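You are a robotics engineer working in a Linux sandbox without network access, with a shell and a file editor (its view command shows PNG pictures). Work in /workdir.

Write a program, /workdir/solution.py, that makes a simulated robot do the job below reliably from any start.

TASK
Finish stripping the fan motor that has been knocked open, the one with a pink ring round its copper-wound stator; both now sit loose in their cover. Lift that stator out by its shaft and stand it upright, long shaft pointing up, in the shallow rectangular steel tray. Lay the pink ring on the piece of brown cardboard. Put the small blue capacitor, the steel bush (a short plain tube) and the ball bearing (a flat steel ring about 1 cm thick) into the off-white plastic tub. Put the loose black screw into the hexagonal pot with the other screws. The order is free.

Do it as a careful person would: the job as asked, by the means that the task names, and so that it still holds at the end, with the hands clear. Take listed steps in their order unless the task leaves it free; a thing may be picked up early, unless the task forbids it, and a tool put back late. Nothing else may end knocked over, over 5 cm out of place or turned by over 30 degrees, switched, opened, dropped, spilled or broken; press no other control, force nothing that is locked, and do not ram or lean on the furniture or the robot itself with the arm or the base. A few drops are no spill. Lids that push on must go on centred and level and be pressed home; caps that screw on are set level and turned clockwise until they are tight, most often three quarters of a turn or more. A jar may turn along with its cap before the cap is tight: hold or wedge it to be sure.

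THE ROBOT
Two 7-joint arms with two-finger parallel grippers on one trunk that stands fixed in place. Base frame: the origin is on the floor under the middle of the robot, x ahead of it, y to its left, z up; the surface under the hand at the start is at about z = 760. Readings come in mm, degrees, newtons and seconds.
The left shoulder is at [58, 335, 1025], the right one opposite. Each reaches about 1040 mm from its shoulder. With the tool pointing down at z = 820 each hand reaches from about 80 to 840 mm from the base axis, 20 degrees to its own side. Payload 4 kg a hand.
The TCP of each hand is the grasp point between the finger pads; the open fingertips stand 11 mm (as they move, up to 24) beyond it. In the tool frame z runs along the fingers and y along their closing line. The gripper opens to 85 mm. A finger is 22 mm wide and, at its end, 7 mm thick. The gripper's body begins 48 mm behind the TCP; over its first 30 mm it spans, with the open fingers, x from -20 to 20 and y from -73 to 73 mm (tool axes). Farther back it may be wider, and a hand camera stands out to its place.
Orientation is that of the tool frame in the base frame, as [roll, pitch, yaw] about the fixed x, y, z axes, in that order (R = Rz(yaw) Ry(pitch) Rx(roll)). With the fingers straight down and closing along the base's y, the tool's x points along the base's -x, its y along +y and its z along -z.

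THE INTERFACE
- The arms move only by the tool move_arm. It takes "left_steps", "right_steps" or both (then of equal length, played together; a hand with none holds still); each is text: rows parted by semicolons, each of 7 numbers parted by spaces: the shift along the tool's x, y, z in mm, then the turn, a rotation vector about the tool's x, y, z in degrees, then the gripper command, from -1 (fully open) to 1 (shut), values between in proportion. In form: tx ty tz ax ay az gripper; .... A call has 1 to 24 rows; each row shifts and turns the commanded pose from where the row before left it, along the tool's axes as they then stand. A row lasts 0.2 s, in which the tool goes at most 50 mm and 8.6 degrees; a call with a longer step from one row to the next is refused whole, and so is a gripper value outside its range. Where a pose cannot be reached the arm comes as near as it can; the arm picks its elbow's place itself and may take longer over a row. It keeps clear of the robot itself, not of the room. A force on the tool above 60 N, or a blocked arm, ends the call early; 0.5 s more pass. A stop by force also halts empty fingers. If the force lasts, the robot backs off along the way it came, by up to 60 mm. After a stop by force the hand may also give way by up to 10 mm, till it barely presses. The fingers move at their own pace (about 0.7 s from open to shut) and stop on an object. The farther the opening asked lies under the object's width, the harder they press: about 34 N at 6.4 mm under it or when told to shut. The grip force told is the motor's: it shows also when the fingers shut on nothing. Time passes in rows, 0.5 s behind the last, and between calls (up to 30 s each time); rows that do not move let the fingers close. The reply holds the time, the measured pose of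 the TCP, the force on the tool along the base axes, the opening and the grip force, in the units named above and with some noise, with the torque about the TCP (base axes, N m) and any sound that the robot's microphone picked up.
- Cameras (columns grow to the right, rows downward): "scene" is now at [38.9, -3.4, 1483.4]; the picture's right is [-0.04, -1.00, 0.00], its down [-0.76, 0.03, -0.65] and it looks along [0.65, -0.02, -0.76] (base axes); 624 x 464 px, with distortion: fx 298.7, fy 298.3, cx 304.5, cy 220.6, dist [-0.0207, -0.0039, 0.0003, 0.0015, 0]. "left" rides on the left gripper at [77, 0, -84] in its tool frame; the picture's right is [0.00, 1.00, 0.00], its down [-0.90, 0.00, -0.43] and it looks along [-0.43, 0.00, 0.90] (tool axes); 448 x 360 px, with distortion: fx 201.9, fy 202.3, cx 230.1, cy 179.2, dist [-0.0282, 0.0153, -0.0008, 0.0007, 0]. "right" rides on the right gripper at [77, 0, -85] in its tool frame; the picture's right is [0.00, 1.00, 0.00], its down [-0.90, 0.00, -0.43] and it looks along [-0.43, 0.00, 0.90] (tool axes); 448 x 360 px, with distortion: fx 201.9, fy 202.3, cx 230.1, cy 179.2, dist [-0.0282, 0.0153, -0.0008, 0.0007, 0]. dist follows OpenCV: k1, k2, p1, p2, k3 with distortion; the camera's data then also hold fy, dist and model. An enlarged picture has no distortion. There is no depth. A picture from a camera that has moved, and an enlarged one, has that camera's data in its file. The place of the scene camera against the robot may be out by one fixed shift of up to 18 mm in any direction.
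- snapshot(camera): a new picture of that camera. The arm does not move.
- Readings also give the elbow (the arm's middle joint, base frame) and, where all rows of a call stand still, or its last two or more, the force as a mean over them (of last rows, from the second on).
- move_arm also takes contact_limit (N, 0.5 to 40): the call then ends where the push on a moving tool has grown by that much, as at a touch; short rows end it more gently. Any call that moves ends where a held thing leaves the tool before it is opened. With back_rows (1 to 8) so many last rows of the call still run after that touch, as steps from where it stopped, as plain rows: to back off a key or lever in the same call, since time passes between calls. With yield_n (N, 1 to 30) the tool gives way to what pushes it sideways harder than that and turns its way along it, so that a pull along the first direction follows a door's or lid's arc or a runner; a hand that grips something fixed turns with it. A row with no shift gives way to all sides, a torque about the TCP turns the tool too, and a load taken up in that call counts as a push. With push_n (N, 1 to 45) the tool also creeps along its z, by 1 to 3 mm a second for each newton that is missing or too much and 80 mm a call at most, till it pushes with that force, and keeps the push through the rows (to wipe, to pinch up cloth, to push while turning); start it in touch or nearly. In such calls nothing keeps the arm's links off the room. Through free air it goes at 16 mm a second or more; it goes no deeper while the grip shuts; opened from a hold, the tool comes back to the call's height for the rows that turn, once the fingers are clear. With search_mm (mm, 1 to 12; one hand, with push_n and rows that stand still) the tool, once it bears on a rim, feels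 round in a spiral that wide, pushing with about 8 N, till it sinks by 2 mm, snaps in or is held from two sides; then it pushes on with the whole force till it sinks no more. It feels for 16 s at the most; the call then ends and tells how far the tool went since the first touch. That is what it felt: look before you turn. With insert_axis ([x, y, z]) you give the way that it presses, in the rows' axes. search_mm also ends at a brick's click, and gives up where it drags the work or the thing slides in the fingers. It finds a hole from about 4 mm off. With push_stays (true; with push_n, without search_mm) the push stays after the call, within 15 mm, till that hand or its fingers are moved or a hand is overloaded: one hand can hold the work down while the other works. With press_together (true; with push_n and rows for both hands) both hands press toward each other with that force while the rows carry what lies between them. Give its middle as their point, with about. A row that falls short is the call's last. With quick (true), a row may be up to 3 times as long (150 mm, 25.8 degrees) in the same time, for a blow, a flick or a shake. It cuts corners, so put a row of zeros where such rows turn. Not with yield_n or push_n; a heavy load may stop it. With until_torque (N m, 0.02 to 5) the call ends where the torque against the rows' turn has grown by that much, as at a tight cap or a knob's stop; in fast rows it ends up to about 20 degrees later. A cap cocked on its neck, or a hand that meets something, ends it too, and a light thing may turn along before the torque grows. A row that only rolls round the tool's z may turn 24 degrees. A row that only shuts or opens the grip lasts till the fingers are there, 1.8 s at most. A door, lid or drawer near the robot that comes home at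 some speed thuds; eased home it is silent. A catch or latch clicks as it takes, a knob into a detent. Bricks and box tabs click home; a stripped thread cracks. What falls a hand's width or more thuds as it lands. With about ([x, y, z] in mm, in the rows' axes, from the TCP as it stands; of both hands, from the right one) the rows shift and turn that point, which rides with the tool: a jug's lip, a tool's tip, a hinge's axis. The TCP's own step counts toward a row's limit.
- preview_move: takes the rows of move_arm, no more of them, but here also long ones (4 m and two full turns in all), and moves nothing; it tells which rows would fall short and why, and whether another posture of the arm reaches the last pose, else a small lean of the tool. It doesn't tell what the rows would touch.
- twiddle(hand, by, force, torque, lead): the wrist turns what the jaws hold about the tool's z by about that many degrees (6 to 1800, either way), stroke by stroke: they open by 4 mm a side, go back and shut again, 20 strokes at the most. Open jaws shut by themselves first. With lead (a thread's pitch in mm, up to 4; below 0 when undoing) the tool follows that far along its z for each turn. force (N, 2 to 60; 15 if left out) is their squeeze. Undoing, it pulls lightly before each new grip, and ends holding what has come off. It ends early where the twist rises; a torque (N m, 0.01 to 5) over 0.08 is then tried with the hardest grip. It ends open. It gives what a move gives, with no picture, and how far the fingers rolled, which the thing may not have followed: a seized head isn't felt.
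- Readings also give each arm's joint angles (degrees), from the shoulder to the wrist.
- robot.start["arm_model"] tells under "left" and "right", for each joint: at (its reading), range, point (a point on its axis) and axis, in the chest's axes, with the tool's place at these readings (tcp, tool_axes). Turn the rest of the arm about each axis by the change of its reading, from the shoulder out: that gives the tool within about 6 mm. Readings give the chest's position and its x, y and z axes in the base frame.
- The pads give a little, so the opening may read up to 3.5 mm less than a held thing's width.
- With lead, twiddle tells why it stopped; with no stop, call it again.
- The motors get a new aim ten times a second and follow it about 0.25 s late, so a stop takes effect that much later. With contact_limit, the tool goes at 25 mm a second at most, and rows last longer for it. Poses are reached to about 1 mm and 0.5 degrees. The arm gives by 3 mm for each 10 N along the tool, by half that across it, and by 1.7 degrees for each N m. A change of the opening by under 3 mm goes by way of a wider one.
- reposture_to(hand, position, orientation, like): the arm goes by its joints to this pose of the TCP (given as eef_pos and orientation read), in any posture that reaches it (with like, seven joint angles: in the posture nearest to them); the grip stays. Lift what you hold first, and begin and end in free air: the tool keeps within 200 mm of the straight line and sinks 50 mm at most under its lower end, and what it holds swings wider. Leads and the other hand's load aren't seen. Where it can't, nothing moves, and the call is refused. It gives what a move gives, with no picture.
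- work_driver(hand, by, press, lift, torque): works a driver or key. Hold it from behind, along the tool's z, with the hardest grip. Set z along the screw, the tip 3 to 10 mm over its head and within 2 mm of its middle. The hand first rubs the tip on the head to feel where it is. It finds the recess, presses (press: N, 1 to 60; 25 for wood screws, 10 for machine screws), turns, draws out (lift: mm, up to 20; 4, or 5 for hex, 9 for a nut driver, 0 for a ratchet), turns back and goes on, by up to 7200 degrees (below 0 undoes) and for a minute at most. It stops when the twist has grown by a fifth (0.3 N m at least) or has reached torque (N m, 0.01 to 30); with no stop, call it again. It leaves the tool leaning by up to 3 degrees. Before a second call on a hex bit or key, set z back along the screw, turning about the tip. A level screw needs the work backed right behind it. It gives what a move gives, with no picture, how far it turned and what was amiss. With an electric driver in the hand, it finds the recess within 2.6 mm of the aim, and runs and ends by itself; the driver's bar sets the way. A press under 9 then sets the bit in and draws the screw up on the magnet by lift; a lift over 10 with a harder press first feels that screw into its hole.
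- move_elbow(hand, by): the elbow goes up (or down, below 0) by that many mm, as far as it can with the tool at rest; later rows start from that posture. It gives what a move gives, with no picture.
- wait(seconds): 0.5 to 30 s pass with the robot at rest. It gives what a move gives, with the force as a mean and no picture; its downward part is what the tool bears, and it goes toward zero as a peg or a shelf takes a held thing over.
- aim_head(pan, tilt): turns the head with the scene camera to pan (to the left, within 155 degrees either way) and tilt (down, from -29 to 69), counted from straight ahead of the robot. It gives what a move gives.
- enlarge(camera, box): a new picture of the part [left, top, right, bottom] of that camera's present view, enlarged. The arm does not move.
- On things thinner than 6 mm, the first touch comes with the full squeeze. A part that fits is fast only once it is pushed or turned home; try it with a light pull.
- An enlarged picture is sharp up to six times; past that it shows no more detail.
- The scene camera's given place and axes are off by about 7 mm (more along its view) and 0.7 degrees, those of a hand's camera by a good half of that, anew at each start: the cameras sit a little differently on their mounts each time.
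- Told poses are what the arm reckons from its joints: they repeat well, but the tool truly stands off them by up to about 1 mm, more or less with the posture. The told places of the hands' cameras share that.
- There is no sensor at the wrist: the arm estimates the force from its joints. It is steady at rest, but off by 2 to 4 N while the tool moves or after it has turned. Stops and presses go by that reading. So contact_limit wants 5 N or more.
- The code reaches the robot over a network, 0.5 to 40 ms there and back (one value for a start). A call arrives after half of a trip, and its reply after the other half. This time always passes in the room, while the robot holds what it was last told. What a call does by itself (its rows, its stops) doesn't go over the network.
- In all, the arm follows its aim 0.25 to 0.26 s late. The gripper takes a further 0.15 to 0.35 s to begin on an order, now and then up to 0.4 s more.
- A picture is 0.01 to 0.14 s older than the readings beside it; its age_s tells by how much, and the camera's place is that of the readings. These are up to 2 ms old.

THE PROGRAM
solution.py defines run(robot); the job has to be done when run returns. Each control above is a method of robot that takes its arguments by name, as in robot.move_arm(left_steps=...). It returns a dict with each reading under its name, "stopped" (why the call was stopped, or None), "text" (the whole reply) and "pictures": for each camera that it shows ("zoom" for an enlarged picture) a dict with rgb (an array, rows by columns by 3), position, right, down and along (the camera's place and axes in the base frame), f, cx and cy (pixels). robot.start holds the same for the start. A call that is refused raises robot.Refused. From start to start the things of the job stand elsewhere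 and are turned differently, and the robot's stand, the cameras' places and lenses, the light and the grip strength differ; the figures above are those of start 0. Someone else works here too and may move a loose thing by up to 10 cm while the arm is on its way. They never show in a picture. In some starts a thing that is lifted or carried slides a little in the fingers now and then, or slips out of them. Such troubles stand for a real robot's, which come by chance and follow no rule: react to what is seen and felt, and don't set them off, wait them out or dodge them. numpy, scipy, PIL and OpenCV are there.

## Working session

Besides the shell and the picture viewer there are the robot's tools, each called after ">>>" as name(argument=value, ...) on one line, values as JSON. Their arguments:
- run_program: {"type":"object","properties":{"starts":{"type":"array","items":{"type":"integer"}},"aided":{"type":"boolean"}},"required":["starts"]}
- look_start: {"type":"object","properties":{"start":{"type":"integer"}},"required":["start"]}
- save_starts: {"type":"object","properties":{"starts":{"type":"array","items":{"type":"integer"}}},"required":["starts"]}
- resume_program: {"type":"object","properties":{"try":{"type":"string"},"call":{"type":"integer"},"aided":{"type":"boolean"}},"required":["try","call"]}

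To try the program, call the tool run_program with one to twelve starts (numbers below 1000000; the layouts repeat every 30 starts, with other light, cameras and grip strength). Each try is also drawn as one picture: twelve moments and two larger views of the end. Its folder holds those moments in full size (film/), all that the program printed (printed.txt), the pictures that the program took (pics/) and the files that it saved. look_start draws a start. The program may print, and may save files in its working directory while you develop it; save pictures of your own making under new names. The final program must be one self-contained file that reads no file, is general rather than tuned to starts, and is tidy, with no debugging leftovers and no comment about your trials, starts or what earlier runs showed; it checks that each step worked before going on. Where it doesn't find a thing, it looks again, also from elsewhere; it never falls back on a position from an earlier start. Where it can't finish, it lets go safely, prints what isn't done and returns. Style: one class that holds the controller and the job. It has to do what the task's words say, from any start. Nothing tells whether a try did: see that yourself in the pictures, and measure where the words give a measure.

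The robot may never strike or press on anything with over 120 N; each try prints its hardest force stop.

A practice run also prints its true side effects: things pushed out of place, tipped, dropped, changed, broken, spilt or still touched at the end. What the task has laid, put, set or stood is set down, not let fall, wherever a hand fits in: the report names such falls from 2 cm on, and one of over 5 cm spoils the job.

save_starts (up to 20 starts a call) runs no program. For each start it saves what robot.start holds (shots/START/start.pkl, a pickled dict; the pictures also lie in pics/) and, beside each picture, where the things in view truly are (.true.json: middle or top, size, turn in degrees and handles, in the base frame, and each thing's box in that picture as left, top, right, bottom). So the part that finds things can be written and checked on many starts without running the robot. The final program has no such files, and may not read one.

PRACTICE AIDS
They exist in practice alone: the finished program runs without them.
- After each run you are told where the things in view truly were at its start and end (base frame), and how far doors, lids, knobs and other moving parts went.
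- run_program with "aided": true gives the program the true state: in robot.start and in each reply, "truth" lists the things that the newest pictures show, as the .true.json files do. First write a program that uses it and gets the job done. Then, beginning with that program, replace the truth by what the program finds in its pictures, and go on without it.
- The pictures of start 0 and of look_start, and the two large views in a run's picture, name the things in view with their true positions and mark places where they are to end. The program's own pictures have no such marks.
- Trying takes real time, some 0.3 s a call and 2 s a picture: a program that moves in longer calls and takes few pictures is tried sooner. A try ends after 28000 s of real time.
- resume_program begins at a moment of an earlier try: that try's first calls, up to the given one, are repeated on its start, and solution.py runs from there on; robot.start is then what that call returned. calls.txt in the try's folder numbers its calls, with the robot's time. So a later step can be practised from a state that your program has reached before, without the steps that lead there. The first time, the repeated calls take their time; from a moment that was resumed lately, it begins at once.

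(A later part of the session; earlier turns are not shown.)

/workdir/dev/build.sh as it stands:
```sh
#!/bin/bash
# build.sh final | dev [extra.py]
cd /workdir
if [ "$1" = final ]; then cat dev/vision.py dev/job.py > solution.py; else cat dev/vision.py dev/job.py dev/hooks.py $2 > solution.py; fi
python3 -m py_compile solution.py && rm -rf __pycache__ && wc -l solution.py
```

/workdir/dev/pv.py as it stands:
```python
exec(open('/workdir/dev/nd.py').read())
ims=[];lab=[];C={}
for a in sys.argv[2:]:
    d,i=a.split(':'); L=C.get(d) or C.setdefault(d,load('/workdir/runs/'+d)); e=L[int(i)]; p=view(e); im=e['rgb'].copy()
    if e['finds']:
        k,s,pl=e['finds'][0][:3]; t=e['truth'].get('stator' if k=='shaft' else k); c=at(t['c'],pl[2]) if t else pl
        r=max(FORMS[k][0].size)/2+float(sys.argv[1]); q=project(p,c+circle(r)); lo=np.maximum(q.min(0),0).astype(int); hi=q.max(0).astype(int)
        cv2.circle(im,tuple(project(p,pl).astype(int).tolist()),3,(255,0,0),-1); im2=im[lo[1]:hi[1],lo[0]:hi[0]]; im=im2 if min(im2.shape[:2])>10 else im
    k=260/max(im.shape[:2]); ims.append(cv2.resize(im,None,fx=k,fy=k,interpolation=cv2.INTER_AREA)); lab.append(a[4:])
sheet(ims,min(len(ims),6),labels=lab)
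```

View /workdir/runs/020_start42/film.png

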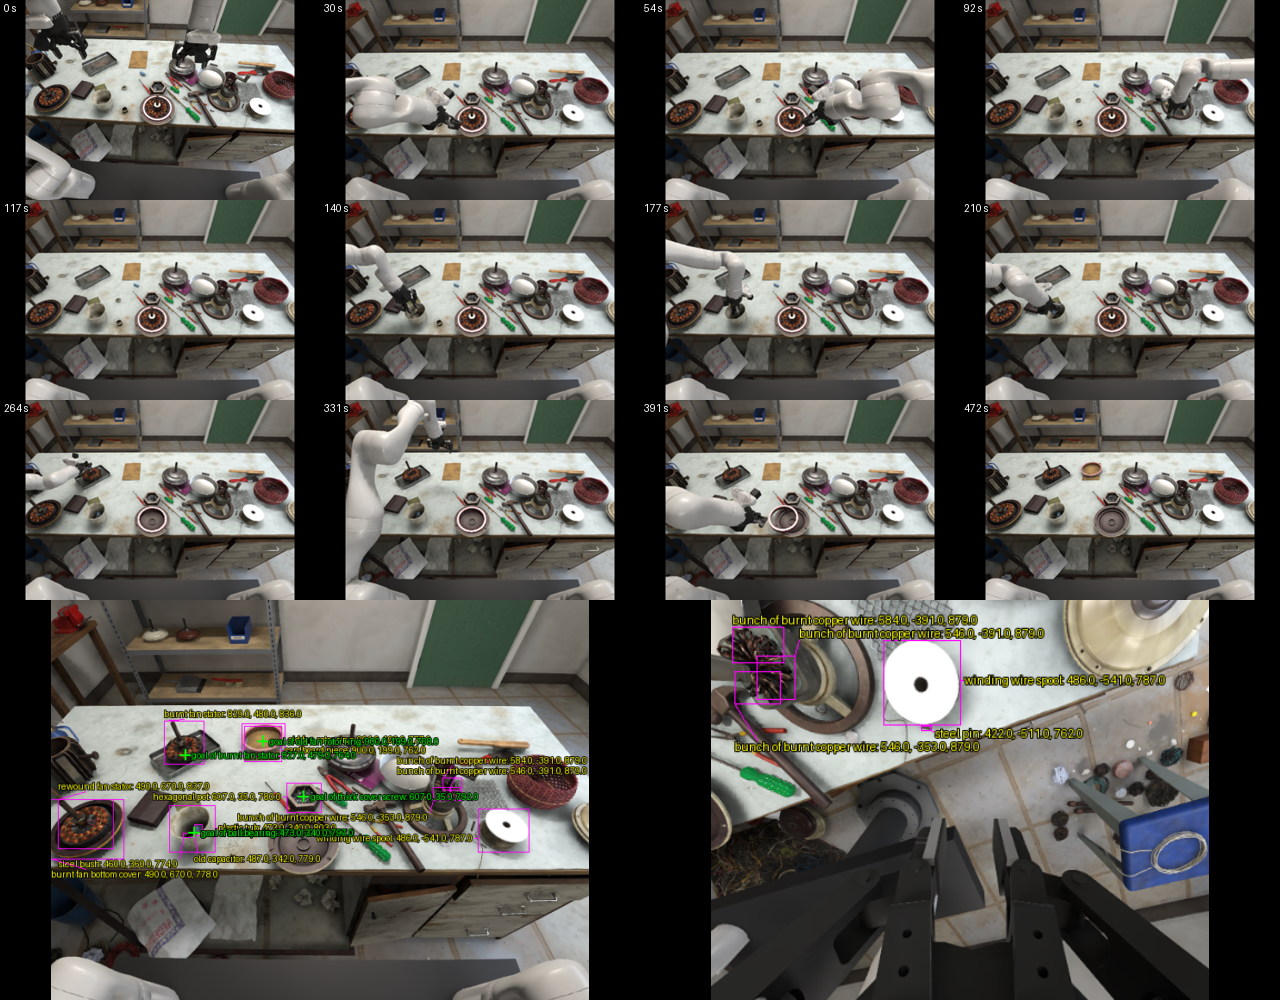

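```bash
cd /workdir; for d in runs/020_* runs/019_* runs/016_*; do awk -v d=${d#runs/} '/FIND screw glance/{e=$0; sub(/.*err/,"",e)} /pick\/reach_for r|stow\/pick r/{p=$0; sub(/.* r \[/,"[",p); sub(/ q .*/,"",p)} /close_on\/grip r/ && $1<200 {c=$0; sub(/.* r \[/,"[",c); sub(/ q .*/,"",c); print d, e, p, "->", c}' $d/trace.txt; done | cut -c1-170; python3 dev/pv.py 45 020_start35:17 020_start35:18 020_start35:20 020_start35:22
```

```text
020_start30  [1.6 2.8] [521.2, -385.0, 785.2] F [-0.7, 1.1, 1.4] w 24.0 0.0 -> [521.2, -385.0, 785.3] F [-0.3, 1.1, 1.0] w 10.9 20.6
020_start34  [1.8 4. ] [520.9, -284.9, 783.7] F [-0.5, 0.3, 1.0] w 24.3 0.0 -> [520.9, -284.8, 783.9] F [-0.6, 0.4, 1.5] w 10.9 39.7
020_start35  [1.  3.8] [469.2, -336.0, 785.1] F [-0.5, 0.5, -0.1] w 23.6 0.0 -> [469.4, -334.9, 792.3] F [-3.3, 0.6, 12.9] w 0.0 26.9
020_start35  [0.9 4.4] [470.5, -336.4, 785.2] F [-0.7, -0.3, -0.3] w 23.6 0.1 -> [470.5, -336.4, 785.3] F [-1.0, -0.5, -0.4] w 10.8 36.6
020_start36  [1.5 3.6] [470.4, -286.3, 784.9] F [0.1, -2.6, -1.9] w 24.4 0.1 -> [470.3, -286.3, 785.0] F [1.4, -0.7, -1.8] w 10.7 34.1
020_start37  [1.9 3.8] [469.6, -335.9, 785.4] F [-0.8, 1.6, 0.4] w 23.6 0.1 -> [469.6, -335.9, 785.5] F [0.1, 1.8, 0.0] w 10.8 25.5
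020_start38  [1.7 4.4] [521.2, -285.6, 784.8] F [-0.1, -0.9, 0.6] w 23.7 0.1 -> [521.2, -285.5, 784.8] F [0.0, -0.6, 0.7] w 10.9 36.9
020_start39  [1.1 3. ] [469.9, -386.0, 785.2] F [-0.6, -0.2, 1.0] w 23.9 0.1 -> [469.8, -386.0, 785.4] F [-0.9, 0.2, 0.0] w 10.7 23.1
020_start41  [2.5 4.3] [470.3, -284.9, 785.2] F [1.0, -0.1, 1.7] w 23.7 0.1 -> [470.3, -285.1, 785.2] F [1.0, 0.2, 1.5] w 10.8 27.6
020_start42  [1.2 3.7] [470.0, -284.0, 784.9] F [1.1, -1.2, -0.1] w 23.9 0.0 -> [470.8, -284.8, 785.5] F [1.2, -0.5, 0.1] w 10.8 20.8
020_start44  [0.7 3.4] [468.5, -286.0, 785.0] F [1.2, -1.7, -0.3] w 24.2 0.0 -> [469.1, -286.1, 787.8] F [0.5, -2.1, 2.6] w 9.8 37.6
020_start46  [1.  4.1] [469.1, -335.1, 785.7] F [0.4, 1.3, 0.3] w 24.0 0.2 -> [469.1, -335.1, 785.7] F [0.3, 1.0, 0.4] w 10.8 38.5
020_start48  [2.5 3.5] [471.0, -335.9, 785.1] F [-1.6, -1.2, -0.1] w 23.6 0.0 -> [470.9, -335.9, 785.1] F [-1.5, -1.0, 0.0] w 10.8 29.2
019_start15  [1.8 3. ] [469.5, -285.3, 785.7] F [2.1, 0.4, -0.6] w 23.6 0.0 -> [469.5, -285.3, 785.8] F [0.6, 0.3, -0.2] w 10.8 37.4
019_start31  [0.9 2.9] [470.9, -335.7, 785.3] F [-1.2, -0.1, 0.1] w 23.7 0.1 -> [470.8, -335.7, 785.2] F [-1.1, -0.8, 0.6] w 10.7 41.9
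019_start33  [2.2 3.9] [469.2, -285.3, 785.2] F [0.8, 0.5, -0.6] w 23.5 0.0 -> [470.1, -285.2, 785.4] F [0.1, 0.6, -1.0] w 10.9 25.6
019_start40  [2.  3.6] [519.8, -386.2, 784.7] F [1.1, -0.2, 0.6] w 23.7 0.0 -> [519.5, -386.2, 784.7] F [0.9, -0.2, 1.0] w 10.7 30.0
019_start43  [-0.4  3.2] [518.2, -384.6, 784.4] F [-1.1, 0.7, 0.1] w 23.9 0.2 -> [518.2, -385.1, 784.6] F [-1.4, 0.8, -0.7] w 10.6 27.3
019_start47  [0.3 3.5] [471.2, -456.7, 785.5] F [-0.1, 0.1, 0.5] w 23.6 0.0 -> [471.1, -456.7, 785.4] F [0.1, 0.2, 1.0] w 10.8 25.7
016_start14  [1.7 3.6] [469.9, -284.7, 785.3] F [0.3, 0.8, 1.2] w 23.6 0.1 -> [469.8, -284.6, 785.4] F [1.1, 1.0, 0.7] w 10.8 22.0
016_start14  [2.3 3.6] [553.0, -98.5, 784.9] F [-1.4, -0.2, 0.5] w 23.6 0.0 -> [552.9, -98.5, 784.9] F [-0.8, -0.6, 0.8] w 10.8 22.4
016_start15  [1.9 3.5] [469.7, -284.4, 785.0] F [1.3, -0.6, 0.6] w 23.6 0.0 -> [471.0, -284.3, 785.1] F [0.2, -1.4, 0.3] w 10.8 37.8
016_start16  [1.2 2.5] [408.4, -360.4, 785.0] F [-0.1, -0.8, -1.0] w 24.4 0.0 -> [408.4, -360.4, 785.1] F [0.1, -0.7, -1.0] w 10.8 22.2
016_start18  [0.9 4.2] [470.1, -335.4, 784.7] F [-1.3, 0.8, 0.6] w 24.1 0.2 -> [470.0, -335.3, 784.7] F [-1.4, 0.5, 0.4] w 10.8 37.3
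016_start19  [1.  3.2] [470.3, -284.8, 784.7] F [0.1, 1.3, 0.9] w 24.5 0.1 -> [470.3, -284.8, 784.8] F [-0.7, -0.2, -0.1] w 10.8 25.7
016_start32  [-0.3  3.8] [468.8, -284.3, 785.0] F [-0.3, -1.1, 0.9] w 24.4 0.1 -> [469.3, -284.5, 785.3] F [-0.5, -0.5, 1.2] w 10.8 30.1
```

View /workdir/tmp/a.png

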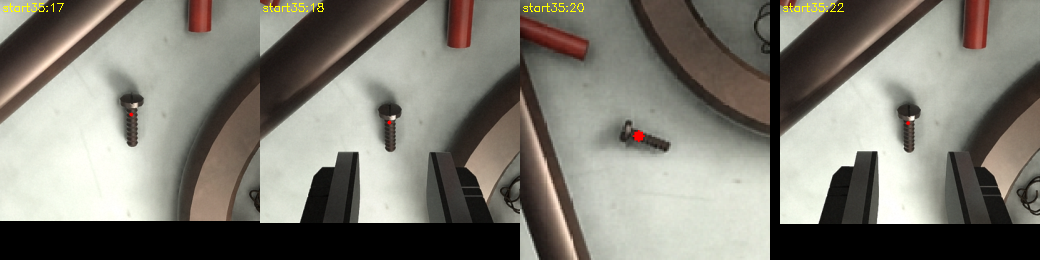

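```bash
cd /workdir; dev/build.sh final; grep -n -i 'truth\|open(\|pickle\|debug\|start[ 0-9]' solution.py
```

```text
1044 solution.py
119:    return np.linalg.solve(sum(across), sum(matrix @ start for matrix, (start, _) in zip(across, rays)))
763:            poses = [(at(start + share * (halt - start), halt[2]),
```

>>> run_program(starts=[45,49])

```text
start 45: the program ran to its end; ended at 452 s after 248 calls; force stops 0; side effects: none; picture: runs/021_start45/film.png
truly, at the start (base frame, mm): burnt fan stator middle [450.0, 30.0, 837.0], turned -90.0 degrees; parts tray top [882.0, 472.0, 764.0], turned 126.0 degrees; old fan rotor ring middle [450.0, 30.0, 792.0], turned -90.0 degrees; cardboard piece middle [884.0, 159.0, 762.0], turned 172.0 degrees; old capacitor middle [618.0, 325.0, 770.0], turned -21.0 degrees; plastic tub middle [469.0, 295.0, 803.0], turned -90.0 degrees; steel bush middle [466.0, 202.0, 770.0], turned 18.0 degrees; ball bearing middle [521.0, 169.0, 765.0], turned 177.0 degrees; thick cover screw middle [469.0, -288.0, 765.0], turned -110.0 degrees; hexagonal pot middle [607.0, 35.0, 780.0], turned -84.0 degrees; rewound fan bottom cover middle [450.0, 30.0, 778.0], turned -90.0 degrees; long screwdriver middle [502.0, -112.0, 773.0], turned 41.0 degrees; long-nose pliers handle middle [493.0, -182.0, 764.0], turned to 24.0 degrees (shut 0.0, open 24.0); claw hammer middle [476.0, -237.0, 784.0], turned -162.0 degrees; short screwdriver middle [625.0, -52.0, 770.0], turned 52.0 degrees; long-nose pliers middle [529.0, -188.0, 764.0], turned 68.0 degrees
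truly, at the end (base frame, mm): burnt fan stator middle [881.0, 472.0, 836.0], turned -20.0 degrees; parts tray top [882.0, 472.0, 764.0], turned 126.0 degrees; old fan rotor ring middle [888.0, 155.0, 777.0], turned -1.0 degrees; cardboard piece middle [884.0, 159.0, 762.0], turned 172.0 degrees; old capacitor middle [487.0, 288.0, 780.0], turned 2.0 degrees; plastic tub middle [470.0, 293.0, 803.0], turned -90.0 degrees; steel bush middle [466.0, 313.0, 774.0], turned 35.0 degrees; ball bearing middle [456.0, 277.0, 769.0], turned -90.0 degrees; hexagonal pot middle [607.0, 35.0, 780.0], turned -84.0 degrees; winding wire spool middle [486.0, -541.0, 787.0], turned -90.0 degrees; bunch of burnt copper wire middle [546.0, -391.0, 879.0], turned 180.0 degrees; rewound fan stator middle [490.0, 670.0, 837.0], turned -90.0 degrees; steel pin middle [422.0, -511.0, 762.0], turned 60.0 degrees; burnt fan bottom cover middle [490.0, 670.0, 778.0], turned -70.0 degrees; bunch of burnt copper wire middle [584.0, -391.0, 879.0], turned -90.0 degrees; bunch of burnt copper wire middle [546.0, -353.0, 879.0], turned 90.0 degrees
truly, parts that move: long-nose pliers handle turns from 0 (shut) to 24 (open) degrees: 24 at the start, 24 to 24 on the way, 24 at the end; combination pliers handle turns from 0 (shut) to 32 (open) degrees: 0 at the start, 0 to 0 on the way, 0 at the end; winder crank turns from 0 (shut) to 360 (open) degrees: 0 at the start, 0 to 0 on the way, 0 at the end
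the load has left the fingers
the load has left the fingers
Done.

start 49: the program ran to its end; ended at 410 s after 239 calls; force stops 0; side effects: none; picture: runs/021_start49/film.png
truly, at the start (base frame, mm): burnt fan stator middle [450.0, 30.0, 837.0], turned -90.0 degrees; parts tray top [853.0, 422.0, 764.0], turned -109.0 degrees; old fan rotor ring middle [450.0, 30.0, 792.0], turned -90.0 degrees; cardboard piece middle [825.0, 190.0, 762.0], turned -174.0 degrees; old capacitor middle [721.0, 77.0, 770.0], turned -93.0 degrees; plastic tub middle [418.0, 420.0, 803.0], turned 4.0 degrees; steel bush middle [457.0, 195.0, 770.0], turned -7.0 degrees; ball bearing middle [549.0, 281.0, 765.0], turned 4.0 degrees; thick cover screw middle [469.0, -288.0, 765.0], turned -110.0 degrees; hexagonal pot middle [607.0, 35.0, 780.0], turned -84.0 degrees; rewound fan bottom cover middle [450.0, 30.0, 778.0], turned -90.0 degrees; long screwdriver middle [502.0, -112.0, 773.0], turned 41.0 degrees; long-nose pliers handle middle [493.0, -182.0, 764.0], turned to 24.0 degrees (shut 0.0, open 24.0); short screwdriver middle [625.0, -52.0, 770.0], turned 52.0 degrees; claw hammer middle [476.0, -237.0, 784.0], turned -162.0 degrees; long-nose pliers middle [529.0, -188.0, 764.0], turned 68.0 degrees
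truly, at the end (base frame, mm): burnt fan stator middle [852.0, 424.0, 836.0], turned -26.0 degrees; parts tray top [853.0, 422.0, 764.0], turned -109.0 degrees; old fan rotor ring middle [827.0, 184.0, 777.0], turned -76.0 degrees; cardboard piece middle [825.0, 190.0, 762.0], turned -174.0 degrees; old capacitor middle [437.0, 418.0, 781.0], turned 14.0 degrees; plastic tub middle [418.0, 421.0, 803.0], turned 5.0 degrees; steel bush middle [407.0, 434.0, 774.0], turned -32.0 degrees; ball bearing middle [420.0, 398.0, 769.0], turned 166.0 degrees; thick cover screw middle [605.0, 38.0, 787.0], turned -170.0 degrees; hexagonal pot middle [607.0, 35.0, 780.0], turned -84.0 degrees; winding wire spool middle [486.0, -541.0, 787.0], turned -90.0 degrees; bunch of burnt copper wire middle [546.0, -391.0, 879.0], turned 180.0 degrees; rewound fan stator middle [490.0, 670.0, 837.0], turned -90.0 degrees; steel pin middle [422.0, -511.0, 762.0], turned 60.0 degrees; burnt fan bottom cover middle [490.0, 670.0, 778.0], turned -70.0 degrees; bunch of burnt copper wire middle [584.0, -391.0, 879.0], turned -90.0 degrees
truly, parts that move: long-nose pliers handle turns from 0 (shut) to 24 (open) degrees: 24 at the start, 24 to 24 on the way, 24 at the end; combination pliers handle turns from 0 (shut) to 32 (open) degrees: 0 at the start, 0 to 0 on the way, 0 at the end; winder crank turns from 0 (shut) to 360 (open) degrees: 0 at the start, 0 to 0 on the way, 0 at the end
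the bush is no longer where it was
Done.
```

>>> run_program(starts=[20,21,22,23,24,25,26,27,28,29])

```text
start 20: the program ran to its end; ended at 410 s after 241 calls; force stops 0; side effects: none; picture: runs/022_start20/film.png
truly, at the start (base frame, mm): burnt fan stator middle [450.0, -70.0, 837.0], turned -90.0 degrees; parts tray top [792.0, 391.0, 764.0], turned 19.0 degrees; old fan rotor ring middle [450.0, -70.0, 792.0], turned -90.0 degrees; cardboard piece middle [873.0, 41.0, 762.0], turned 117.0 degrees; old capacitor middle [518.0, 204.0, 770.0], turned -6.0 degrees; plastic tub middle [423.0, 305.0, 803.0], turned 177.0 degrees; steel bush middle [422.0, 116.0, 770.0], turned -138.0 degrees; ball bearing middle [540.0, 156.0, 765.0], turned -8.0 degrees; thick cover screw middle [469.0, -388.0, 765.0], turned -110.0 degrees; hexagonal pot middle [607.0, -65.0, 780.0], turned -84.0 degrees; rewound fan bottom cover middle [450.0, -70.0, 778.0], turned -90.0 degrees; long screwdriver middle [502.0, -212.0, 773.0], turned 41.0 degrees; long-nose pliers handle middle [493.0, -282.0, 764.0], turned to 24.0 degrees (shut 0.0, open 24.0); short screwdriver middle [625.0, -152.0, 770.0], turned 52.0 degrees; claw hammer middle [476.0, -337.0, 784.0], turned -162.0 degrees; long-nose pliers middle [529.0, -288.0, 764.0], turned 68.0 degrees
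truly, at the end (base frame, mm): burnt fan stator middle [794.0, 387.0, 836.0], turned -25.0 degrees; parts tray top [792.0, 391.0, 764.0], turned 19.0 degrees; old fan rotor ring middle [873.0, 40.0, 777.0], turned -73.0 degrees; cardboard piece middle [873.0, 41.0, 762.0], turned 117.0 degrees; old capacitor middle [446.0, 305.0, 779.0], turned -12.0 degrees; plastic tub middle [424.0, 306.0, 803.0], turned 177.0 degrees; steel bush middle [413.0, 327.0, 779.0], turned 175.0 degrees; ball bearing middle [412.0, 294.0, 769.0], turned 39.0 degrees; hexagonal pot middle [607.0, -65.0, 780.0], turned -84.0 degrees; bunch of burnt copper wire middle [546.0, -491.0, 879.0], turned 180.0 degrees; bunch of burnt copper wire middle [546.0, -453.0, 879.0], turned 90.0 degrees; bunch of burnt copper wire middle [584.0, -491.0, 879.0], turned -90.0 degrees; winder crank middle [563.0, -474.0, 867.0], turned to 0.0 degrees (shut 0.0, open 360.0); bunch of burnt copper wire middle [584.0, -453.0, 879.0], turned 0.0 degrees; rewound fan stator middle [490.0, 570.0, 837.0], turned -90.0 degrees; winding wire spool middle [486.0, -641.0, 787.0], turned -90.0 degrees
truly, parts that move: long-nose pliers handle turns from 0 (shut) to 24 (open) degrees: 24 at the start, 24 to 24 on the way, 24 at the end; winder crank turns from 0 (shut) to 360 (open) degrees: 0 at the start, 0 to 0 on the way, 0 at the end; combination pliers handle turns from 0 (shut) to 32 (open) degrees: 0 at the start, 0 to 0 on the way, 0 at the end
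the bearing is no longer where it was
Done.

start 21: the program ran to its end; ended at 385 s after 223 calls; force stops 0; side effects: none; picture: runs/022_start21/film.png
truly, at the start (base frame, mm): burnt fan stator middle [450.0, 30.0, 837.0], turned -90.0 degrees; parts tray top [763.0, 396.0, 764.0], turned 72.0 degrees; old fan rotor ring middle [450.0, 30.0, 792.0], turned -90.0 degrees; cardboard piece middle [887.0, 121.0, 762.0], turned -167.0 degrees; old capacitor middle [445.0, 341.0, 770.0], turned 174.0 degrees; plastic tub middle [414.0, 437.0, 803.0], turned -174.0 degrees; steel bush middle [577.0, 265.0, 770.0], turned 0.0 degrees; ball bearing middle [473.0, 199.0, 765.0], turned -177.0 degrees; thick cover screw middle [469.0, -288.0, 765.0], turned -110.0 degrees; hexagonal pot middle [607.0, 35.0, 780.0], turned -84.0 degrees; slot insulating paper middle [600.0, 412.0, 760.0], its own corners [[555.0, 427.0, 760.0], [595.0, 364.0, 760.0], [646.0, 397.0, 760.0], [605.0, 460.0, 760.0]], 100% lying open; leather wallet middle [572.0, 512.0, 774.0], turned -104.0 degrees; rewound fan bottom cover middle [450.0, 30.0, 778.0], turned -90.0 degrees; long screwdriver middle [502.0, -112.0, 773.0], turned 41.0 degrees; long-nose pliers handle middle [493.0, -182.0, 764.0], turned to 24.0 degrees (shut 0.0, open 24.0); parts tray middle [763.0, 396.0, 772.0], turned 72.0 degrees
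truly, at the end (base frame, mm): burnt fan stator middle [762.0, 395.0, 836.0], turned -32.0 degrees; parts tray top [763.0, 396.0, 764.0], turned 72.0 degrees; old fan rotor ring middle [890.0, 119.0, 777.0], turned -78.0 degrees; cardboard piece middle [887.0, 121.0, 762.0], turned -167.0 degrees; old capacitor middle [440.0, 443.0, 780.0], turned -161.0 degrees; plastic tub middle [418.0, 437.0, 803.0], turned -173.0 degrees; steel bush middle [402.0, 454.0, 779.0], turned -46.0 degrees; ball bearing middle [416.0, 422.0, 769.0], turned -79.0 degrees; hexagonal pot middle [607.0, 35.0, 780.0], turned -84.0 degrees; winding wire spool middle [486.0, -541.0, 787.0], turned -90.0 degrees; bunch of burnt copper wire middle [546.0, -391.0, 879.0], turned 180.0 degrees; rewound fan stator middle [490.0, 670.0, 837.0], turned -90.0 degrees; steel pin middle [422.0, -511.0, 762.0], turned 60.0 degrees; burnt fan bottom cover middle [490.0, 670.0, 778.0], turned -70.0 degrees; bunch of burnt copper wire middle [584.0, -391.0, 879.0], turned -90.0 degrees; bunch of burnt copper wire middle [546.0, -353.0, 879.0], turned 90.0 degrees
truly, parts that move: long-nose pliers handle turns from 0 (shut) to 24 (open) degrees: 24 at the start, 24 to 24 on the way, 24 at the end; combination pliers handle turns from 0 (shut) to 32 (open) degrees: 0 at the start, 0 to 0 on the way, 0 at the end; winder crank turns from 0 (shut) to 360 (open) degrees: 0 at the start, 0 to 0 on the way, 0 at the end
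Done.

start 22: the program ran to its end; ended at 501 s after 279 calls; force stops 0; side effects: none; picture: runs/022_start22/film.png
truly, at the start (base frame, mm): burnt fan stator middle [450.0, -20.0, 837.0], turned -90.0 degrees; parts tray top [878.0, 414.0, 764.0], turned 8.0 degrees; old fan rotor ring middle [450.0, -20.0, 792.0], turned -90.0 degrees; cardboard piece middle [863.0, 55.0, 762.0], turned -87.0 degrees; old capacitor middle [755.0, 94.0, 770.0], turned 169.0 degrees; plastic tub middle [426.0, 300.0, 803.0], turned -131.0 degrees; steel bush middle [448.0, 178.0, 770.0], turned 139.0 degrees; ball bearing middle [517.0, 141.0, 765.0], turned -169.0 degrees; thick cover screw middle [469.0, -338.0, 765.0], turned -110.0 degrees; hexagonal pot middle [607.0, -15.0, 780.0], turned -84.0 degrees; rewound fan bottom cover middle [450.0, -20.0, 778.0], turned -90.0 degrees; long screwdriver middle [502.0, -162.0, 773.0], turned 41.0 degrees; short screwdriver middle [625.0, -102.0, 770.0], turned 52.0 degrees; long-nose pliers handle middle [493.0, -232.0, 764.0], turned to 24.0 degrees (shut 0.0, open 24.0); claw hammer middle [476.0, -287.0, 784.0], turned -162.0 degrees; long-nose pliers middle [529.0, -238.0, 764.0], turned 68.0 degrees
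truly, at the end (base frame, mm): burnt fan stator middle [879.0, 412.0, 836.0], turned -24.0 degrees; parts tray top [878.0, 414.0, 764.0], turned 8.0 degrees; old fan rotor ring middle [863.0, 54.0, 777.0], turned -70.0 degrees; cardboard piece middle [863.0, 55.0, 762.0], turned -87.0 degrees; old capacitor middle [446.0, 298.0, 781.0], turned -175.0 degrees; plastic tub middle [425.0, 302.0, 803.0], turned -132.0 degrees; steel bush middle [419.0, 325.0, 779.0], turned 110.0 degrees; ball bearing middle [419.0, 293.0, 769.0], turned -147.0 degrees; thick cover screw middle [605.0, -14.0, 788.0], turned -158.0 degrees; hexagonal pot middle [607.0, -15.0, 780.0], turned -84.0 degrees; bunch of burnt copper wire middle [546.0, -441.0, 879.0], turned 180.0 degrees; bunch of burnt copper wire middle [546.0, -403.0, 879.0], turned 90.0 degrees; rewound fan stator middle [490.0, 620.0, 837.0], turned -90.0 degrees; winding wire spool middle [486.0, -591.0, 787.0], turned -90.0 degrees; bunch of burnt copper wire middle [584.0, -441.0, 879.0], turned -90.0 degrees; winder crank middle [563.0, -424.0, 867.0], turned to 0.0 degrees (shut 0.0, open 360.0)
truly, parts that move: long-nose pliers handle turns from 0 (shut) to 24 (open) degrees: 24 at the start, 24 to 24 on the way, 24 at the end; winder crank turns from 0 (shut) to 360 (open) degrees: 0 at the start, 0 to 0 on the way, 0 at the end; combination pliers handle turns from 0 (shut) to 32 (open) degrees: 0 at the start, 0 to 0 on the way, 0 at the end
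the load has left the fingers
the load has left the fingers
the load has left the fingers
Done.

start 23: the program ran to its end; ended at 398 s after 224 calls; force stops 0; side effects: none; picture: runs/022_start23/film.png
truly, at the start (base frame, mm): burnt fan stator middle [500.0, -20.0, 837.0], turned -90.0 degrees; parts tray top [868.0, 410.0, 764.0], turned -53.0 degrees; old fan rotor ring middle [500.0, -20.0, 792.0], turned -90.0 degrees; cardboard piece middle [934.0, 103.0, 762.0], turned -45.0 degrees; old capacitor middle [627.0, 223.0, 770.0], turned -64.0 degrees; plastic tub middle [467.0, 288.0, 803.0], turned 176.0 degrees; steel bush middle [483.0, 118.0, 770.0], turned 115.0 degrees; ball bearing middle [485.0, 185.0, 765.0], turned 151.0 degrees; thick cover screw middle [519.0, -338.0, 765.0], turned -110.0 degrees; hexagonal pot middle [657.0, -15.0, 780.0], turned -84.0 degrees; rewound fan bottom cover middle [500.0, -20.0, 778.0], turned -90.0 degrees; long screwdriver middle [552.0, -162.0, 773.0], turned 41.0 degrees; long-nose pliers handle middle [543.0, -232.0, 764.0], turned to 24.0 degrees (shut 0.0, open 24.0); short screwdriver middle [675.0, -102.0, 770.0], turned 52.0 degrees; claw hammer middle [526.0, -287.0, 784.0], turned -162.0 degrees; long-nose pliers middle [579.0, -238.0, 764.0], turned 68.0 degrees
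truly, at the end (base frame, mm): burnt fan stator middle [870.0, 409.0, 836.0], turned -25.0 degrees; parts tray top [868.0, 410.0, 764.0], turned -53.0 degrees; old fan rotor ring middle [925.0, 102.0, 777.0], turned -71.0 degrees; cardboard piece middle [934.0, 103.0, 762.0], turned -45.0 degrees; old capacitor middle [499.0, 290.0, 783.0], turned -13.0 degrees; plastic tub middle [468.0, 290.0, 803.0], turned 175.0 degrees; steel bush middle [460.0, 319.0, 779.0], turned -166.0 degrees; ball bearing middle [461.0, 285.0, 769.0], turned -113.0 degrees; hexagonal pot middle [657.0, -15.0, 780.0], turned -84.0 degrees; bunch of burnt copper wire middle [596.0, -441.0, 879.0], turned 180.0 degrees; rewound fan stator middle [540.0, 620.0, 837.0], turned -90.0 degrees; winding wire spool middle [536.0, -591.0, 787.0], turned -90.0 degrees; steel pin middle [472.0, -561.0, 762.0], turned 60.0 degrees; bunch of burnt copper wire middle [596.0, -403.0, 879.0], turned 90.0 degrees; winding wire middle [469.0, -508.0, 761.0]; steel pin middle [498.0, -535.0, 762.0], turned 40.0 degrees
truly, parts that move: long-nose pliers handle turns from 0 (shut) to 24 (open) degrees: 24 at the start, 24 to 24 on the way, 24 at the end; combination pliers handle turns from 0 (shut) to 32 (open) degrees: 0 at the start, 0 to 0 on the way, 0 at the end; winder crank turns from 0 (shut) to 360 (open) degrees: 0 at the start, 0 to 0 on the way, 0 at the end
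Done.

start 24: the program ran to its end; ended at 458 s after 275 calls; force stops 0; side effects: none; picture: runs/022_start24/film.png
truly, at the start (base frame, mm): burnt fan stator middle [450.0, -70.0, 837.0], turned -90.0 degrees; parts tray top [823.0, 328.0, 764.0], turned 102.0 degrees; old fan rotor ring middle [450.0, -70.0, 792.0], turned -90.0 degrees; cardboard piece middle [881.0, 67.0, 762.0], turned -58.0 degrees; old capacitor middle [650.0, 198.0, 770.0], turned -18.0 degrees; plastic tub middle [440.0, 227.0, 803.0], turned 8.0 degrees; steel bush middle [589.0, 112.0, 770.0], turned -119.0 degrees; ball bearing middle [478.0, 80.0, 765.0], turned -153.0 degrees; thick cover screw middle [469.0, -388.0, 765.0], turned -110.0 degrees; hexagonal pot middle [607.0, -65.0, 780.0], turned -84.0 degrees; rewound fan bottom cover middle [450.0, -70.0, 778.0], turned -90.0 degrees; long screwdriver middle [502.0, -212.0, 773.0], turned 41.0 degrees; short screwdriver middle [625.0, -152.0, 770.0], turned 52.0 degrees; long-nose pliers handle middle [493.0, -282.0, 764.0], turned to 24.0 degrees (shut 0.0, open 24.0); claw hammer middle [476.0, -337.0, 784.0], turned -162.0 degrees; slot insulating paper middle [600.0, 312.0, 760.0], its own corners [[555.0, 327.0, 760.0], [595.0, 264.0, 760.0], [646.0, 297.0, 760.0], [605.0, 360.0, 760.0]], 100% lying open
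truly, at the end (base frame, mm): burnt fan stator middle [821.0, 327.0, 836.0], turned -33.0 degrees; parts tray top [823.0, 328.0, 764.0], turned 102.0 degrees; old fan rotor ring middle [886.0, 61.0, 777.0], turned -57.0 degrees; cardboard piece middle [881.0, 67.0, 762.0], turned -58.0 degrees; old capacitor middle [466.0, 224.0, 780.0], turned 8.0 degrees; plastic tub middle [444.0, 225.0, 803.0], turned 9.0 degrees; steel bush middle [440.0, 246.0, 779.0], turned 178.0 degrees; ball bearing middle [435.0, 213.0, 769.0], turned -112.0 degrees; hexagonal pot middle [607.0, -65.0, 780.0], turned -84.0 degrees; bunch of burnt copper wire middle [546.0, -491.0, 879.0], turned 180.0 degrees; bunch of burnt copper wire middle [546.0, -453.0, 879.0], turned 90.0 degrees; bunch of burnt copper wire middle [584.0, -491.0, 879.0], turned -90.0 degrees; winder crank middle [563.0, -474.0, 867.0], turned to 0.0 degrees (shut 0.0, open 360.0); bunch of burnt copper wire middle [584.0, -453.0, 879.0], turned 0.0 degrees; rewound fan stator middle [490.0, 570.0, 837.0], turned -90.0 degrees; winding wire spool middle [486.0, -641.0, 787.0], turned -90.0 degrees
truly, parts that move: long-nose pliers handle turns from 0 (shut) to 24 (open) degrees: 24 at the start, 24 to 24 on the way, 24 at the end; winder crank turns from 0 (shut) to 360 (open) degrees: 0 at the start, 0 to 0 on the way, 0 at the end; combination pliers handle turns from 0 (shut) to 32 (open) degrees: 0 at the start, 0 to 0 on the way, 0 at the end
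the bearing is no longer where it was
the load has left the fingers
Done.

start 25: the program ran to its end; ended at 413 s after 238 calls; force stops 0; side effects: none; picture: runs/022_start25/film.png
truly, at the start (base frame, mm): burnt fan stator middle [500.0, 30.0, 837.0], turned -90.0 degrees; parts tray top [880.0, 409.0, 764.0], turned -106.0 degrees; old fan rotor ring middle [500.0, 30.0, 792.0], turned -90.0 degrees; cardboard piece middle [889.0, 136.0, 762.0], turned -36.0 degrees; old capacitor middle [576.0, 365.0, 770.0], turned -25.0 degrees; plastic tub middle [484.0, 447.0, 803.0], turned 3.0 degrees; steel bush middle [543.0, 263.0, 770.0], turned -97.0 degrees; ball bearing middle [533.0, 203.0, 765.0], turned -116.0 degrees; thick cover screw middle [519.0, -288.0, 765.0], turned -110.0 degrees; hexagonal pot middle [657.0, 35.0, 780.0], turned -84.0 degrees; long screwdriver middle [552.0, -112.0, 773.0], turned 41.0 degrees; rewound fan bottom cover middle [500.0, 30.0, 778.0], turned -90.0 degrees; long-nose pliers handle middle [543.0, -182.0, 764.0], turned to 24.0 degrees (shut 0.0, open 24.0); bunch of burnt copper wire middle [596.0, -353.0, 879.0], turned 90.0 degrees; claw hammer middle [526.0, -237.0, 784.0], turned -162.0 degrees; long-nose pliers middle [579.0, -188.0, 764.0], turned 68.0 degrees
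truly, at the end (base frame, mm): burnt fan stator middle [880.0, 409.0, 836.0], turned -30.0 degrees; parts tray top [880.0, 409.0, 764.0], turned -106.0 degrees; old fan rotor ring middle [891.0, 131.0, 777.0], turned -81.0 degrees; cardboard piece middle [889.0, 136.0, 762.0], turned -36.0 degrees; old capacitor middle [503.0, 443.0, 784.0], turned 3.0 degrees; plastic tub middle [483.0, 445.0, 803.0], turned 2.0 degrees; steel bush middle [474.0, 457.0, 779.0], turned -126.0 degrees; ball bearing middle [471.0, 423.0, 769.0], turned -97.0 degrees; hexagonal pot middle [657.0, 35.0, 780.0], turned -84.0 degrees; winding wire spool middle [536.0, -541.0, 787.0], turned -90.0 degrees; steel pin middle [472.0, -511.0, 762.0], turned 60.0 degrees; rewound fan stator middle [540.0, 670.0, 837.0], turned -90.0 degrees; bunch of burnt copper wire middle [596.0, -391.0, 879.0], turned 180.0 degrees; steel pin middle [498.0, -485.0, 762.0], turned 40.0 degrees; winding wire middle [469.0, -458.0, 761.0]; burnt fan bottom cover middle [540.0, 670.0, 778.0], turned -70.0 degrees
truly, parts that move: long-nose pliers handle turns from 0 (shut) to 24 (open) degrees: 24 at the start, 24 to 24 on the way, 24 at the end; combination pliers handle turns from 0 (shut) to 32 (open) degrees: 0 at the start, 0 to 0 on the way, 0 at the end; winder crank turns from 0 (shut) to 360 (open) degrees: 0 at the start, 0 to 0 on the way, 0 at the end
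the bush is no longer where it was
Done.

start 26: the program ran to its end; ended at 509 s after 295 calls; force stops 0; side effects: none; picture: runs/022_start26/film.png
truly, at the start (base frame, mm): burnt fan stator middle [450.0, -20.0, 837.0], turned -90.0 degrees; parts tray top [852.0, 435.0, 764.0], turned -1.0 degrees; old fan rotor ring middle [450.0, -20.0, 792.0], turned -90.0 degrees; cardboard piece middle [894.0, 52.0, 762.0], turned 104.0 degrees; old capacitor middle [668.0, 181.0, 770.0], turned 147.0 degrees; plastic tub middle [414.0, 367.0, 803.0], turned -6.0 degrees; steel bush middle [592.0, 249.0, 770.0], turned -53.0 degrees; ball bearing middle [479.0, 136.0, 765.0], turned -126.0 degrees; thick cover screw middle [469.0, -338.0, 765.0], turned -110.0 degrees; hexagonal pot middle [607.0, -15.0, 780.0], turned -84.0 degrees; rewound fan bottom cover middle [450.0, -20.0, 778.0], turned -90.0 degrees; long screwdriver middle [502.0, -162.0, 773.0], turned 41.0 degrees; long-nose pliers handle middle [493.0, -232.0, 764.0], turned to 24.0 degrees (shut 0.0, open 24.0); short screwdriver middle [625.0, -102.0, 770.0], turned 52.0 degrees; claw hammer middle [476.0, -287.0, 784.0], turned -162.0 degrees; long-nose pliers middle [529.0, -238.0, 764.0], turned 68.0 degrees
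truly, at the end (base frame, mm): burnt fan stator middle [851.0, 431.0, 836.0], turned -21.0 degrees; parts tray top [852.0, 435.0, 764.0], turned -1.0 degrees; old fan rotor ring middle [895.0, 52.0, 777.0], turned -40.0 degrees; cardboard piece middle [894.0, 52.0, 762.0], turned 104.0 degrees; old capacitor middle [432.0, 378.0, 774.0], turned 175.0 degrees; plastic tub middle [414.0, 367.0, 803.0], turned -6.0 degrees; steel bush middle [402.0, 395.0, 779.0], turned -156.0 degrees; ball bearing middle [412.0, 348.0, 769.0], turned 0.0 degrees; hexagonal pot middle [608.0, -18.0, 780.0], turned -85.0 degrees; bunch of burnt copper wire middle [546.0, -441.0, 879.0], turned 180.0 degrees; rewound fan stator middle [490.0, 620.0, 837.0], turned -90.0 degrees; bunch of burnt copper wire middle [546.0, -403.0, 879.0], turned 90.0 degrees; winding wire spool middle [486.0, -591.0, 787.0], turned -90.0 degrees; bunch of burnt copper wire middle [584.0, -441.0, 879.0], turned -90.0 degrees; winder crank middle [563.0, -424.0, 867.0], turned to 0.0 degrees (shut 0.0, open 360.0); steel pin middle [422.0, -561.0, 762.0], turned 60.0 degrees
truly, parts that move: long-nose pliers handle turns from 0 (shut) to 24 (open) degrees: 24 at the start, 24 to 24 on the way, 24 at the end; winder crank turns from 0 (shut) to 360 (open) degrees: 0 at the start, 0 to 0 on the way, 0 at the end; combination pliers handle turns from 0 (shut) to 32 (open) degrees: 0 at the start, 0 to 0 on the way, 0 at the end
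the screw is no longer where it was
the bearing is no longer where it was
the load has left the fingers
the load has left the fingers
Done.

start 27: the program ran to its end; ended at 393 s after 223 calls; force stops 0; side effects: none; picture: runs/022_start27/film.png
truly, at the start (base frame, mm): burnt fan stator middle [450.0, -20.0, 837.0], turned -90.0 degrees; parts tray top [851.0, 434.0, 764.0], turned -117.0 degrees; old fan rotor ring middle [450.0, -20.0, 792.0], turned -90.0 degrees; cardboard piece middle [845.0, 106.0, 762.0], turned -157.0 degrees; old capacitor middle [542.0, 195.0, 770.0], turned -12.0 degrees; plastic tub middle [447.0, 294.0, 803.0], turned 154.0 degrees; steel bush middle [455.0, 161.0, 770.0], turned -162.0 degrees; ball bearing middle [604.0, 185.0, 765.0], turned -109.0 degrees; thick cover screw middle [469.0, -338.0, 765.0], turned -110.0 degrees; hexagonal pot middle [607.0, -15.0, 780.0], turned -84.0 degrees; rewound fan bottom cover middle [450.0, -20.0, 778.0], turned -90.0 degrees; long screwdriver middle [502.0, -162.0, 773.0], turned 41.0 degrees; long-nose pliers handle middle [493.0, -232.0, 764.0], turned to 24.0 degrees (shut 0.0, open 24.0); short screwdriver middle [625.0, -102.0, 770.0], turned 52.0 degrees; claw hammer middle [476.0, -287.0, 784.0], turned -162.0 degrees; long-nose pliers middle [529.0, -238.0, 764.0], turned 68.0 degrees
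truly, at the end (base frame, mm): burnt fan stator middle [853.0, 436.0, 836.0], turned -20.0 degrees; parts tray top [851.0, 434.0, 764.0], turned -117.0 degrees; old fan rotor ring middle [850.0, 101.0, 777.0], turned -76.0 degrees; cardboard piece middle [845.0, 106.0, 762.0], turned -157.0 degrees; old capacitor middle [466.0, 294.0, 779.0], turned 15.0 degrees; plastic tub middle [447.0, 294.0, 803.0], turned 154.0 degrees; steel bush middle [442.0, 314.0, 779.0], turned 169.0 degrees; ball bearing middle [435.0, 280.0, 769.0], turned -49.0 degrees; hexagonal pot middle [607.0, -15.0, 780.0], turned -84.0 degrees; bunch of burnt copper wire middle [546.0, -441.0, 879.0], turned 180.0 degrees; rewound fan stator middle [490.0, 620.0, 837.0], turned -90.0 degrees; bunch of burnt copper wire middle [546.0, -403.0, 879.0], turned 90.0 degrees; winding wire spool middle [486.0, -591.0, 787.0], turned -90.0 degrees; bunch of burnt copper wire middle [584.0, -441.0, 879.0], turned -90.0 degrees; winder crank middle [563.0, -424.0, 867.0], turned to 0.0 degrees (shut 0.0, open 360.0); steel pin middle [422.0, -561.0, 762.0], turned 60.0 degrees
truly, parts that move: long-nose pliers handle turns from 0 (shut) to 24 (open) degrees: 24 at the start, 24 to 24 on the way, 24 at the end; winder crank turns from 0 (shut) to 360 (open) degrees: 0 at the start, 0 to 0 on the way, 0 at the end; combination pliers handle turns from 0 (shut) to 32 (open) degrees: 0 at the start, 0 to 0 on the way, 0 at the end
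Done.

start 28: the program ran to its end; ended at 434 s after 249 calls; force stops 0; side effects: none; picture: runs/022_start28/film.png
truly, at the start (base frame, mm): burnt fan stator middle [450.0, -20.0, 837.0], turned -90.0 degrees; parts tray top [739.0, 386.0, 764.0], turned 94.0 degrees; old fan rotor ring middle [450.0, -20.0, 792.0], turned -90.0 degrees; cardboard piece middle [825.0, 124.0, 762.0], turned 24.0 degrees; old capacitor middle [503.0, 141.0, 770.0], turned 149.0 degrees; plastic tub middle [474.0, 260.0, 803.0], turned -139.0 degrees; steel bush middle [417.0, 134.0, 770.0], turned -104.0 degrees; ball bearing middle [602.0, 242.0, 765.0], turned 97.0 degrees; thick cover screw middle [469.0, -338.0, 765.0], turned -110.0 degrees; hexagonal pot middle [607.0, -15.0, 780.0], turned -84.0 degrees; rewound fan bottom cover middle [450.0, -20.0, 778.0], turned -90.0 degrees; long screwdriver middle [502.0, -162.0, 773.0], turned 41.0 degrees; slot insulating paper middle [600.0, 362.0, 760.0], its own corners [[555.0, 377.0, 760.0], [595.0, 314.0, 760.0], [646.0, 347.0, 760.0], [605.0, 410.0, 760.0]], 100% lying open; long-nose pliers handle middle [493.0, -232.0, 764.0], turned to 24.0 degrees (shut 0.0, open 24.0); leather wallet middle [572.0, 462.0, 774.0], turned -104.0 degrees; claw hammer middle [476.0, -287.0, 784.0], turned -162.0 degrees
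truly, at the end (base frame, mm): burnt fan stator middle [736.0, 383.0, 836.0], turned -34.0 degrees; parts tray top [739.0, 386.0, 764.0], turned 94.0 degrees; old fan rotor ring middle [828.0, 117.0, 777.0], turned -78.0 degrees; cardboard piece middle [825.0, 124.0, 762.0], turned 24.0 degrees; old capacitor middle [495.0, 252.0, 781.0], turned 166.0 degrees; plastic tub middle [474.0, 259.0, 803.0], turned -140.0 degrees; steel bush middle [465.0, 276.0, 780.0], turned -146.0 degrees; ball bearing middle [466.0, 249.0, 769.0], turned 155.0 degrees; hexagonal pot middle [607.0, -15.0, 780.0], turned -84.0 degrees; bunch of burnt copper wire middle [546.0, -441.0, 879.0], turned 180.0 degrees; rewound fan stator middle [490.0, 620.0, 837.0], turned -90.0 degrees; bunch of burnt copper wire middle [546.0, -403.0, 879.0], turned 90.0 degrees; winding wire spool middle [486.0, -591.0, 787.0], turned -90.0 degrees; bunch of burnt copper wire middle [584.0, -441.0, 879.0], turned -90.0 degrees; winder crank middle [563.0, -424.0, 867.0], turned to 0.0 degrees (shut 0.0, open 360.0); burnt fan bottom cover middle [490.0, 620.0, 778.0], turned -70.0 degrees
truly, parts that move: long-nose pliers handle turns from 0 (shut) to 24 (open) degrees: 24 at the start, 24 to 24 on the way, 24 at the end; winder crank turns from 0 (shut) to 360 (open) degrees: 0 at the start, 0 to 0 on the way, 0 at the end; combination pliers handle turns from 0 (shut) to 32 (open) degrees: 0 at the start, 0 to 0 on the way, 0 at the end
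the capacitor is no longer where it was
the load has left the fingers
Done.

start 29: the program ran to its end; ended at 407 s after 238 calls; force stops 0; side effects: none; picture: runs/022_start29/film.png
truly, at the start (base frame, mm): burnt fan stator middle [450.0, -20.0, 837.0], turned -90.0 degrees; parts tray top [795.0, 429.0, 764.0], turned 85.0 degrees; old fan rotor ring middle [450.0, -20.0, 792.0], turned -90.0 degrees; cardboard piece middle [851.0, 103.0, 762.0], turned -17.0 degrees; old capacitor middle [549.0, 211.0, 770.0], turned 160.0 degrees; plastic tub middle [420.0, 423.0, 803.0], turned -92.0 degrees; steel bush middle [412.0, 230.0, 770.0], turned -12.0 degrees; ball bearing middle [645.0, 290.0, 765.0], turned -117.0 degrees; thick cover screw middle [469.0, -338.0, 765.0], turned -110.0 degrees; hexagonal pot middle [607.0, -15.0, 780.0], turned -84.0 degrees; rewound fan bottom cover middle [450.0, -20.0, 778.0], turned -90.0 degrees; long screwdriver middle [502.0, -162.0, 773.0], turned 41.0 degrees; slot insulating paper middle [600.0, 362.0, 760.0], its own corners [[555.0, 377.0, 760.0], [595.0, 314.0, 760.0], [646.0, 347.0, 760.0], [605.0, 410.0, 760.0]], 100% lying open; leather wallet middle [572.0, 462.0, 774.0], turned -104.0 degrees; long-nose pliers handle middle [493.0, -232.0, 764.0], turned to 24.0 degrees (shut 0.0, open 24.0); short screwdriver middle [625.0, -102.0, 770.0], turned 52.0 degrees
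truly, at the end (base frame, mm): burnt fan stator middle [793.0, 429.0, 836.0], turned -26.0 degrees; parts tray top [795.0, 429.0, 764.0], turned 85.0 degrees; old fan rotor ring middle [854.0, 99.0, 777.0], turned -76.0 degrees; cardboard piece middle [851.0, 103.0, 762.0], turned -17.0 degrees; old capacitor middle [451.0, 428.0, 783.0], turned 122.0 degrees; plastic tub middle [420.0, 423.0, 803.0], turned -93.0 degrees; steel bush middle [397.0, 437.0, 779.0], turned -142.0 degrees; ball bearing middle [421.0, 423.0, 780.0], turned -17.0 degrees; hexagonal pot middle [607.0, -15.0, 780.0], turned -84.0 degrees; bunch of burnt copper wire middle [546.0, -441.0, 879.0], turned 180.0 degrees; bunch of burnt copper wire middle [546.0, -403.0, 879.0], turned 90.0 degrees; rewound fan stator middle [490.0, 620.0, 837.0], turned -90.0 degrees; winding wire spool middle [486.0, -591.0, 787.0], turned -90.0 degrees; bunch of burnt copper wire middle [584.0, -441.0, 879.0], turned -90.0 degrees; winder crank middle [563.0, -424.0, 867.0], turned to 0.0 degrees (shut 0.0, open 360.0); steel pin middle [422.0, -561.0, 762.0], turned 60.0 degrees
truly, parts that move: long-nose pliers handle turns from 0 (shut) to 24 (open) degrees: 24 at the start, 24 to 24 on the way, 24 at the end; winder crank turns from 0 (shut) to 360 (open) degrees: 0 at the start, 0 to 0 on the way, 0 at the end; combination pliers handle turns from 0 (shut) to 32 (open) degrees: 0 at the start, 0 to 0 on the way, 0 at the end
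the capacitor is no longer where it was
Done.
```

```bash
cd /workdir; ls runs/022_start26/pics | head -12; ls runs/022_start26/pics | wc -l; f=$(ls runs/022_start26/pics/*.json | sed -n 20p); echo $f; cat $f | head -c 700; echo; sed -n '40,48p' runs/022_start26/calls.txt | cut -c1-260
```

```text
000_left.json
000_left.png
000_right.json
000_right.png
000_scene.json
000_scene.png
006_scene.json
006_scene.png
007_zoom.json
007_zoom.png
008_zoom.json
008_zoom.png
164
runs/022_start26/pics/044_zoom.json
{"position": [465.7, -324.7, 1097.5], "right": [0.014, -0.9999, -0.0032], "down": [-0.9736, -0.0143, 0.228], "along": [-0.228, -0.0002, -0.9737], "f": 405.4, "cx": 223.4, "cy": 296.2, "age_s": 0.032}
40 83.1 s enlarge
41 85.3 s move_arm
42 86.8 s move_arm
43 89.1 s move_arm
44 89.2 s enlarge
45 91.9 s move_arm
46 91.9 s enlarge
47 93.9 s move_arm
48 93.9 s enlarge
```

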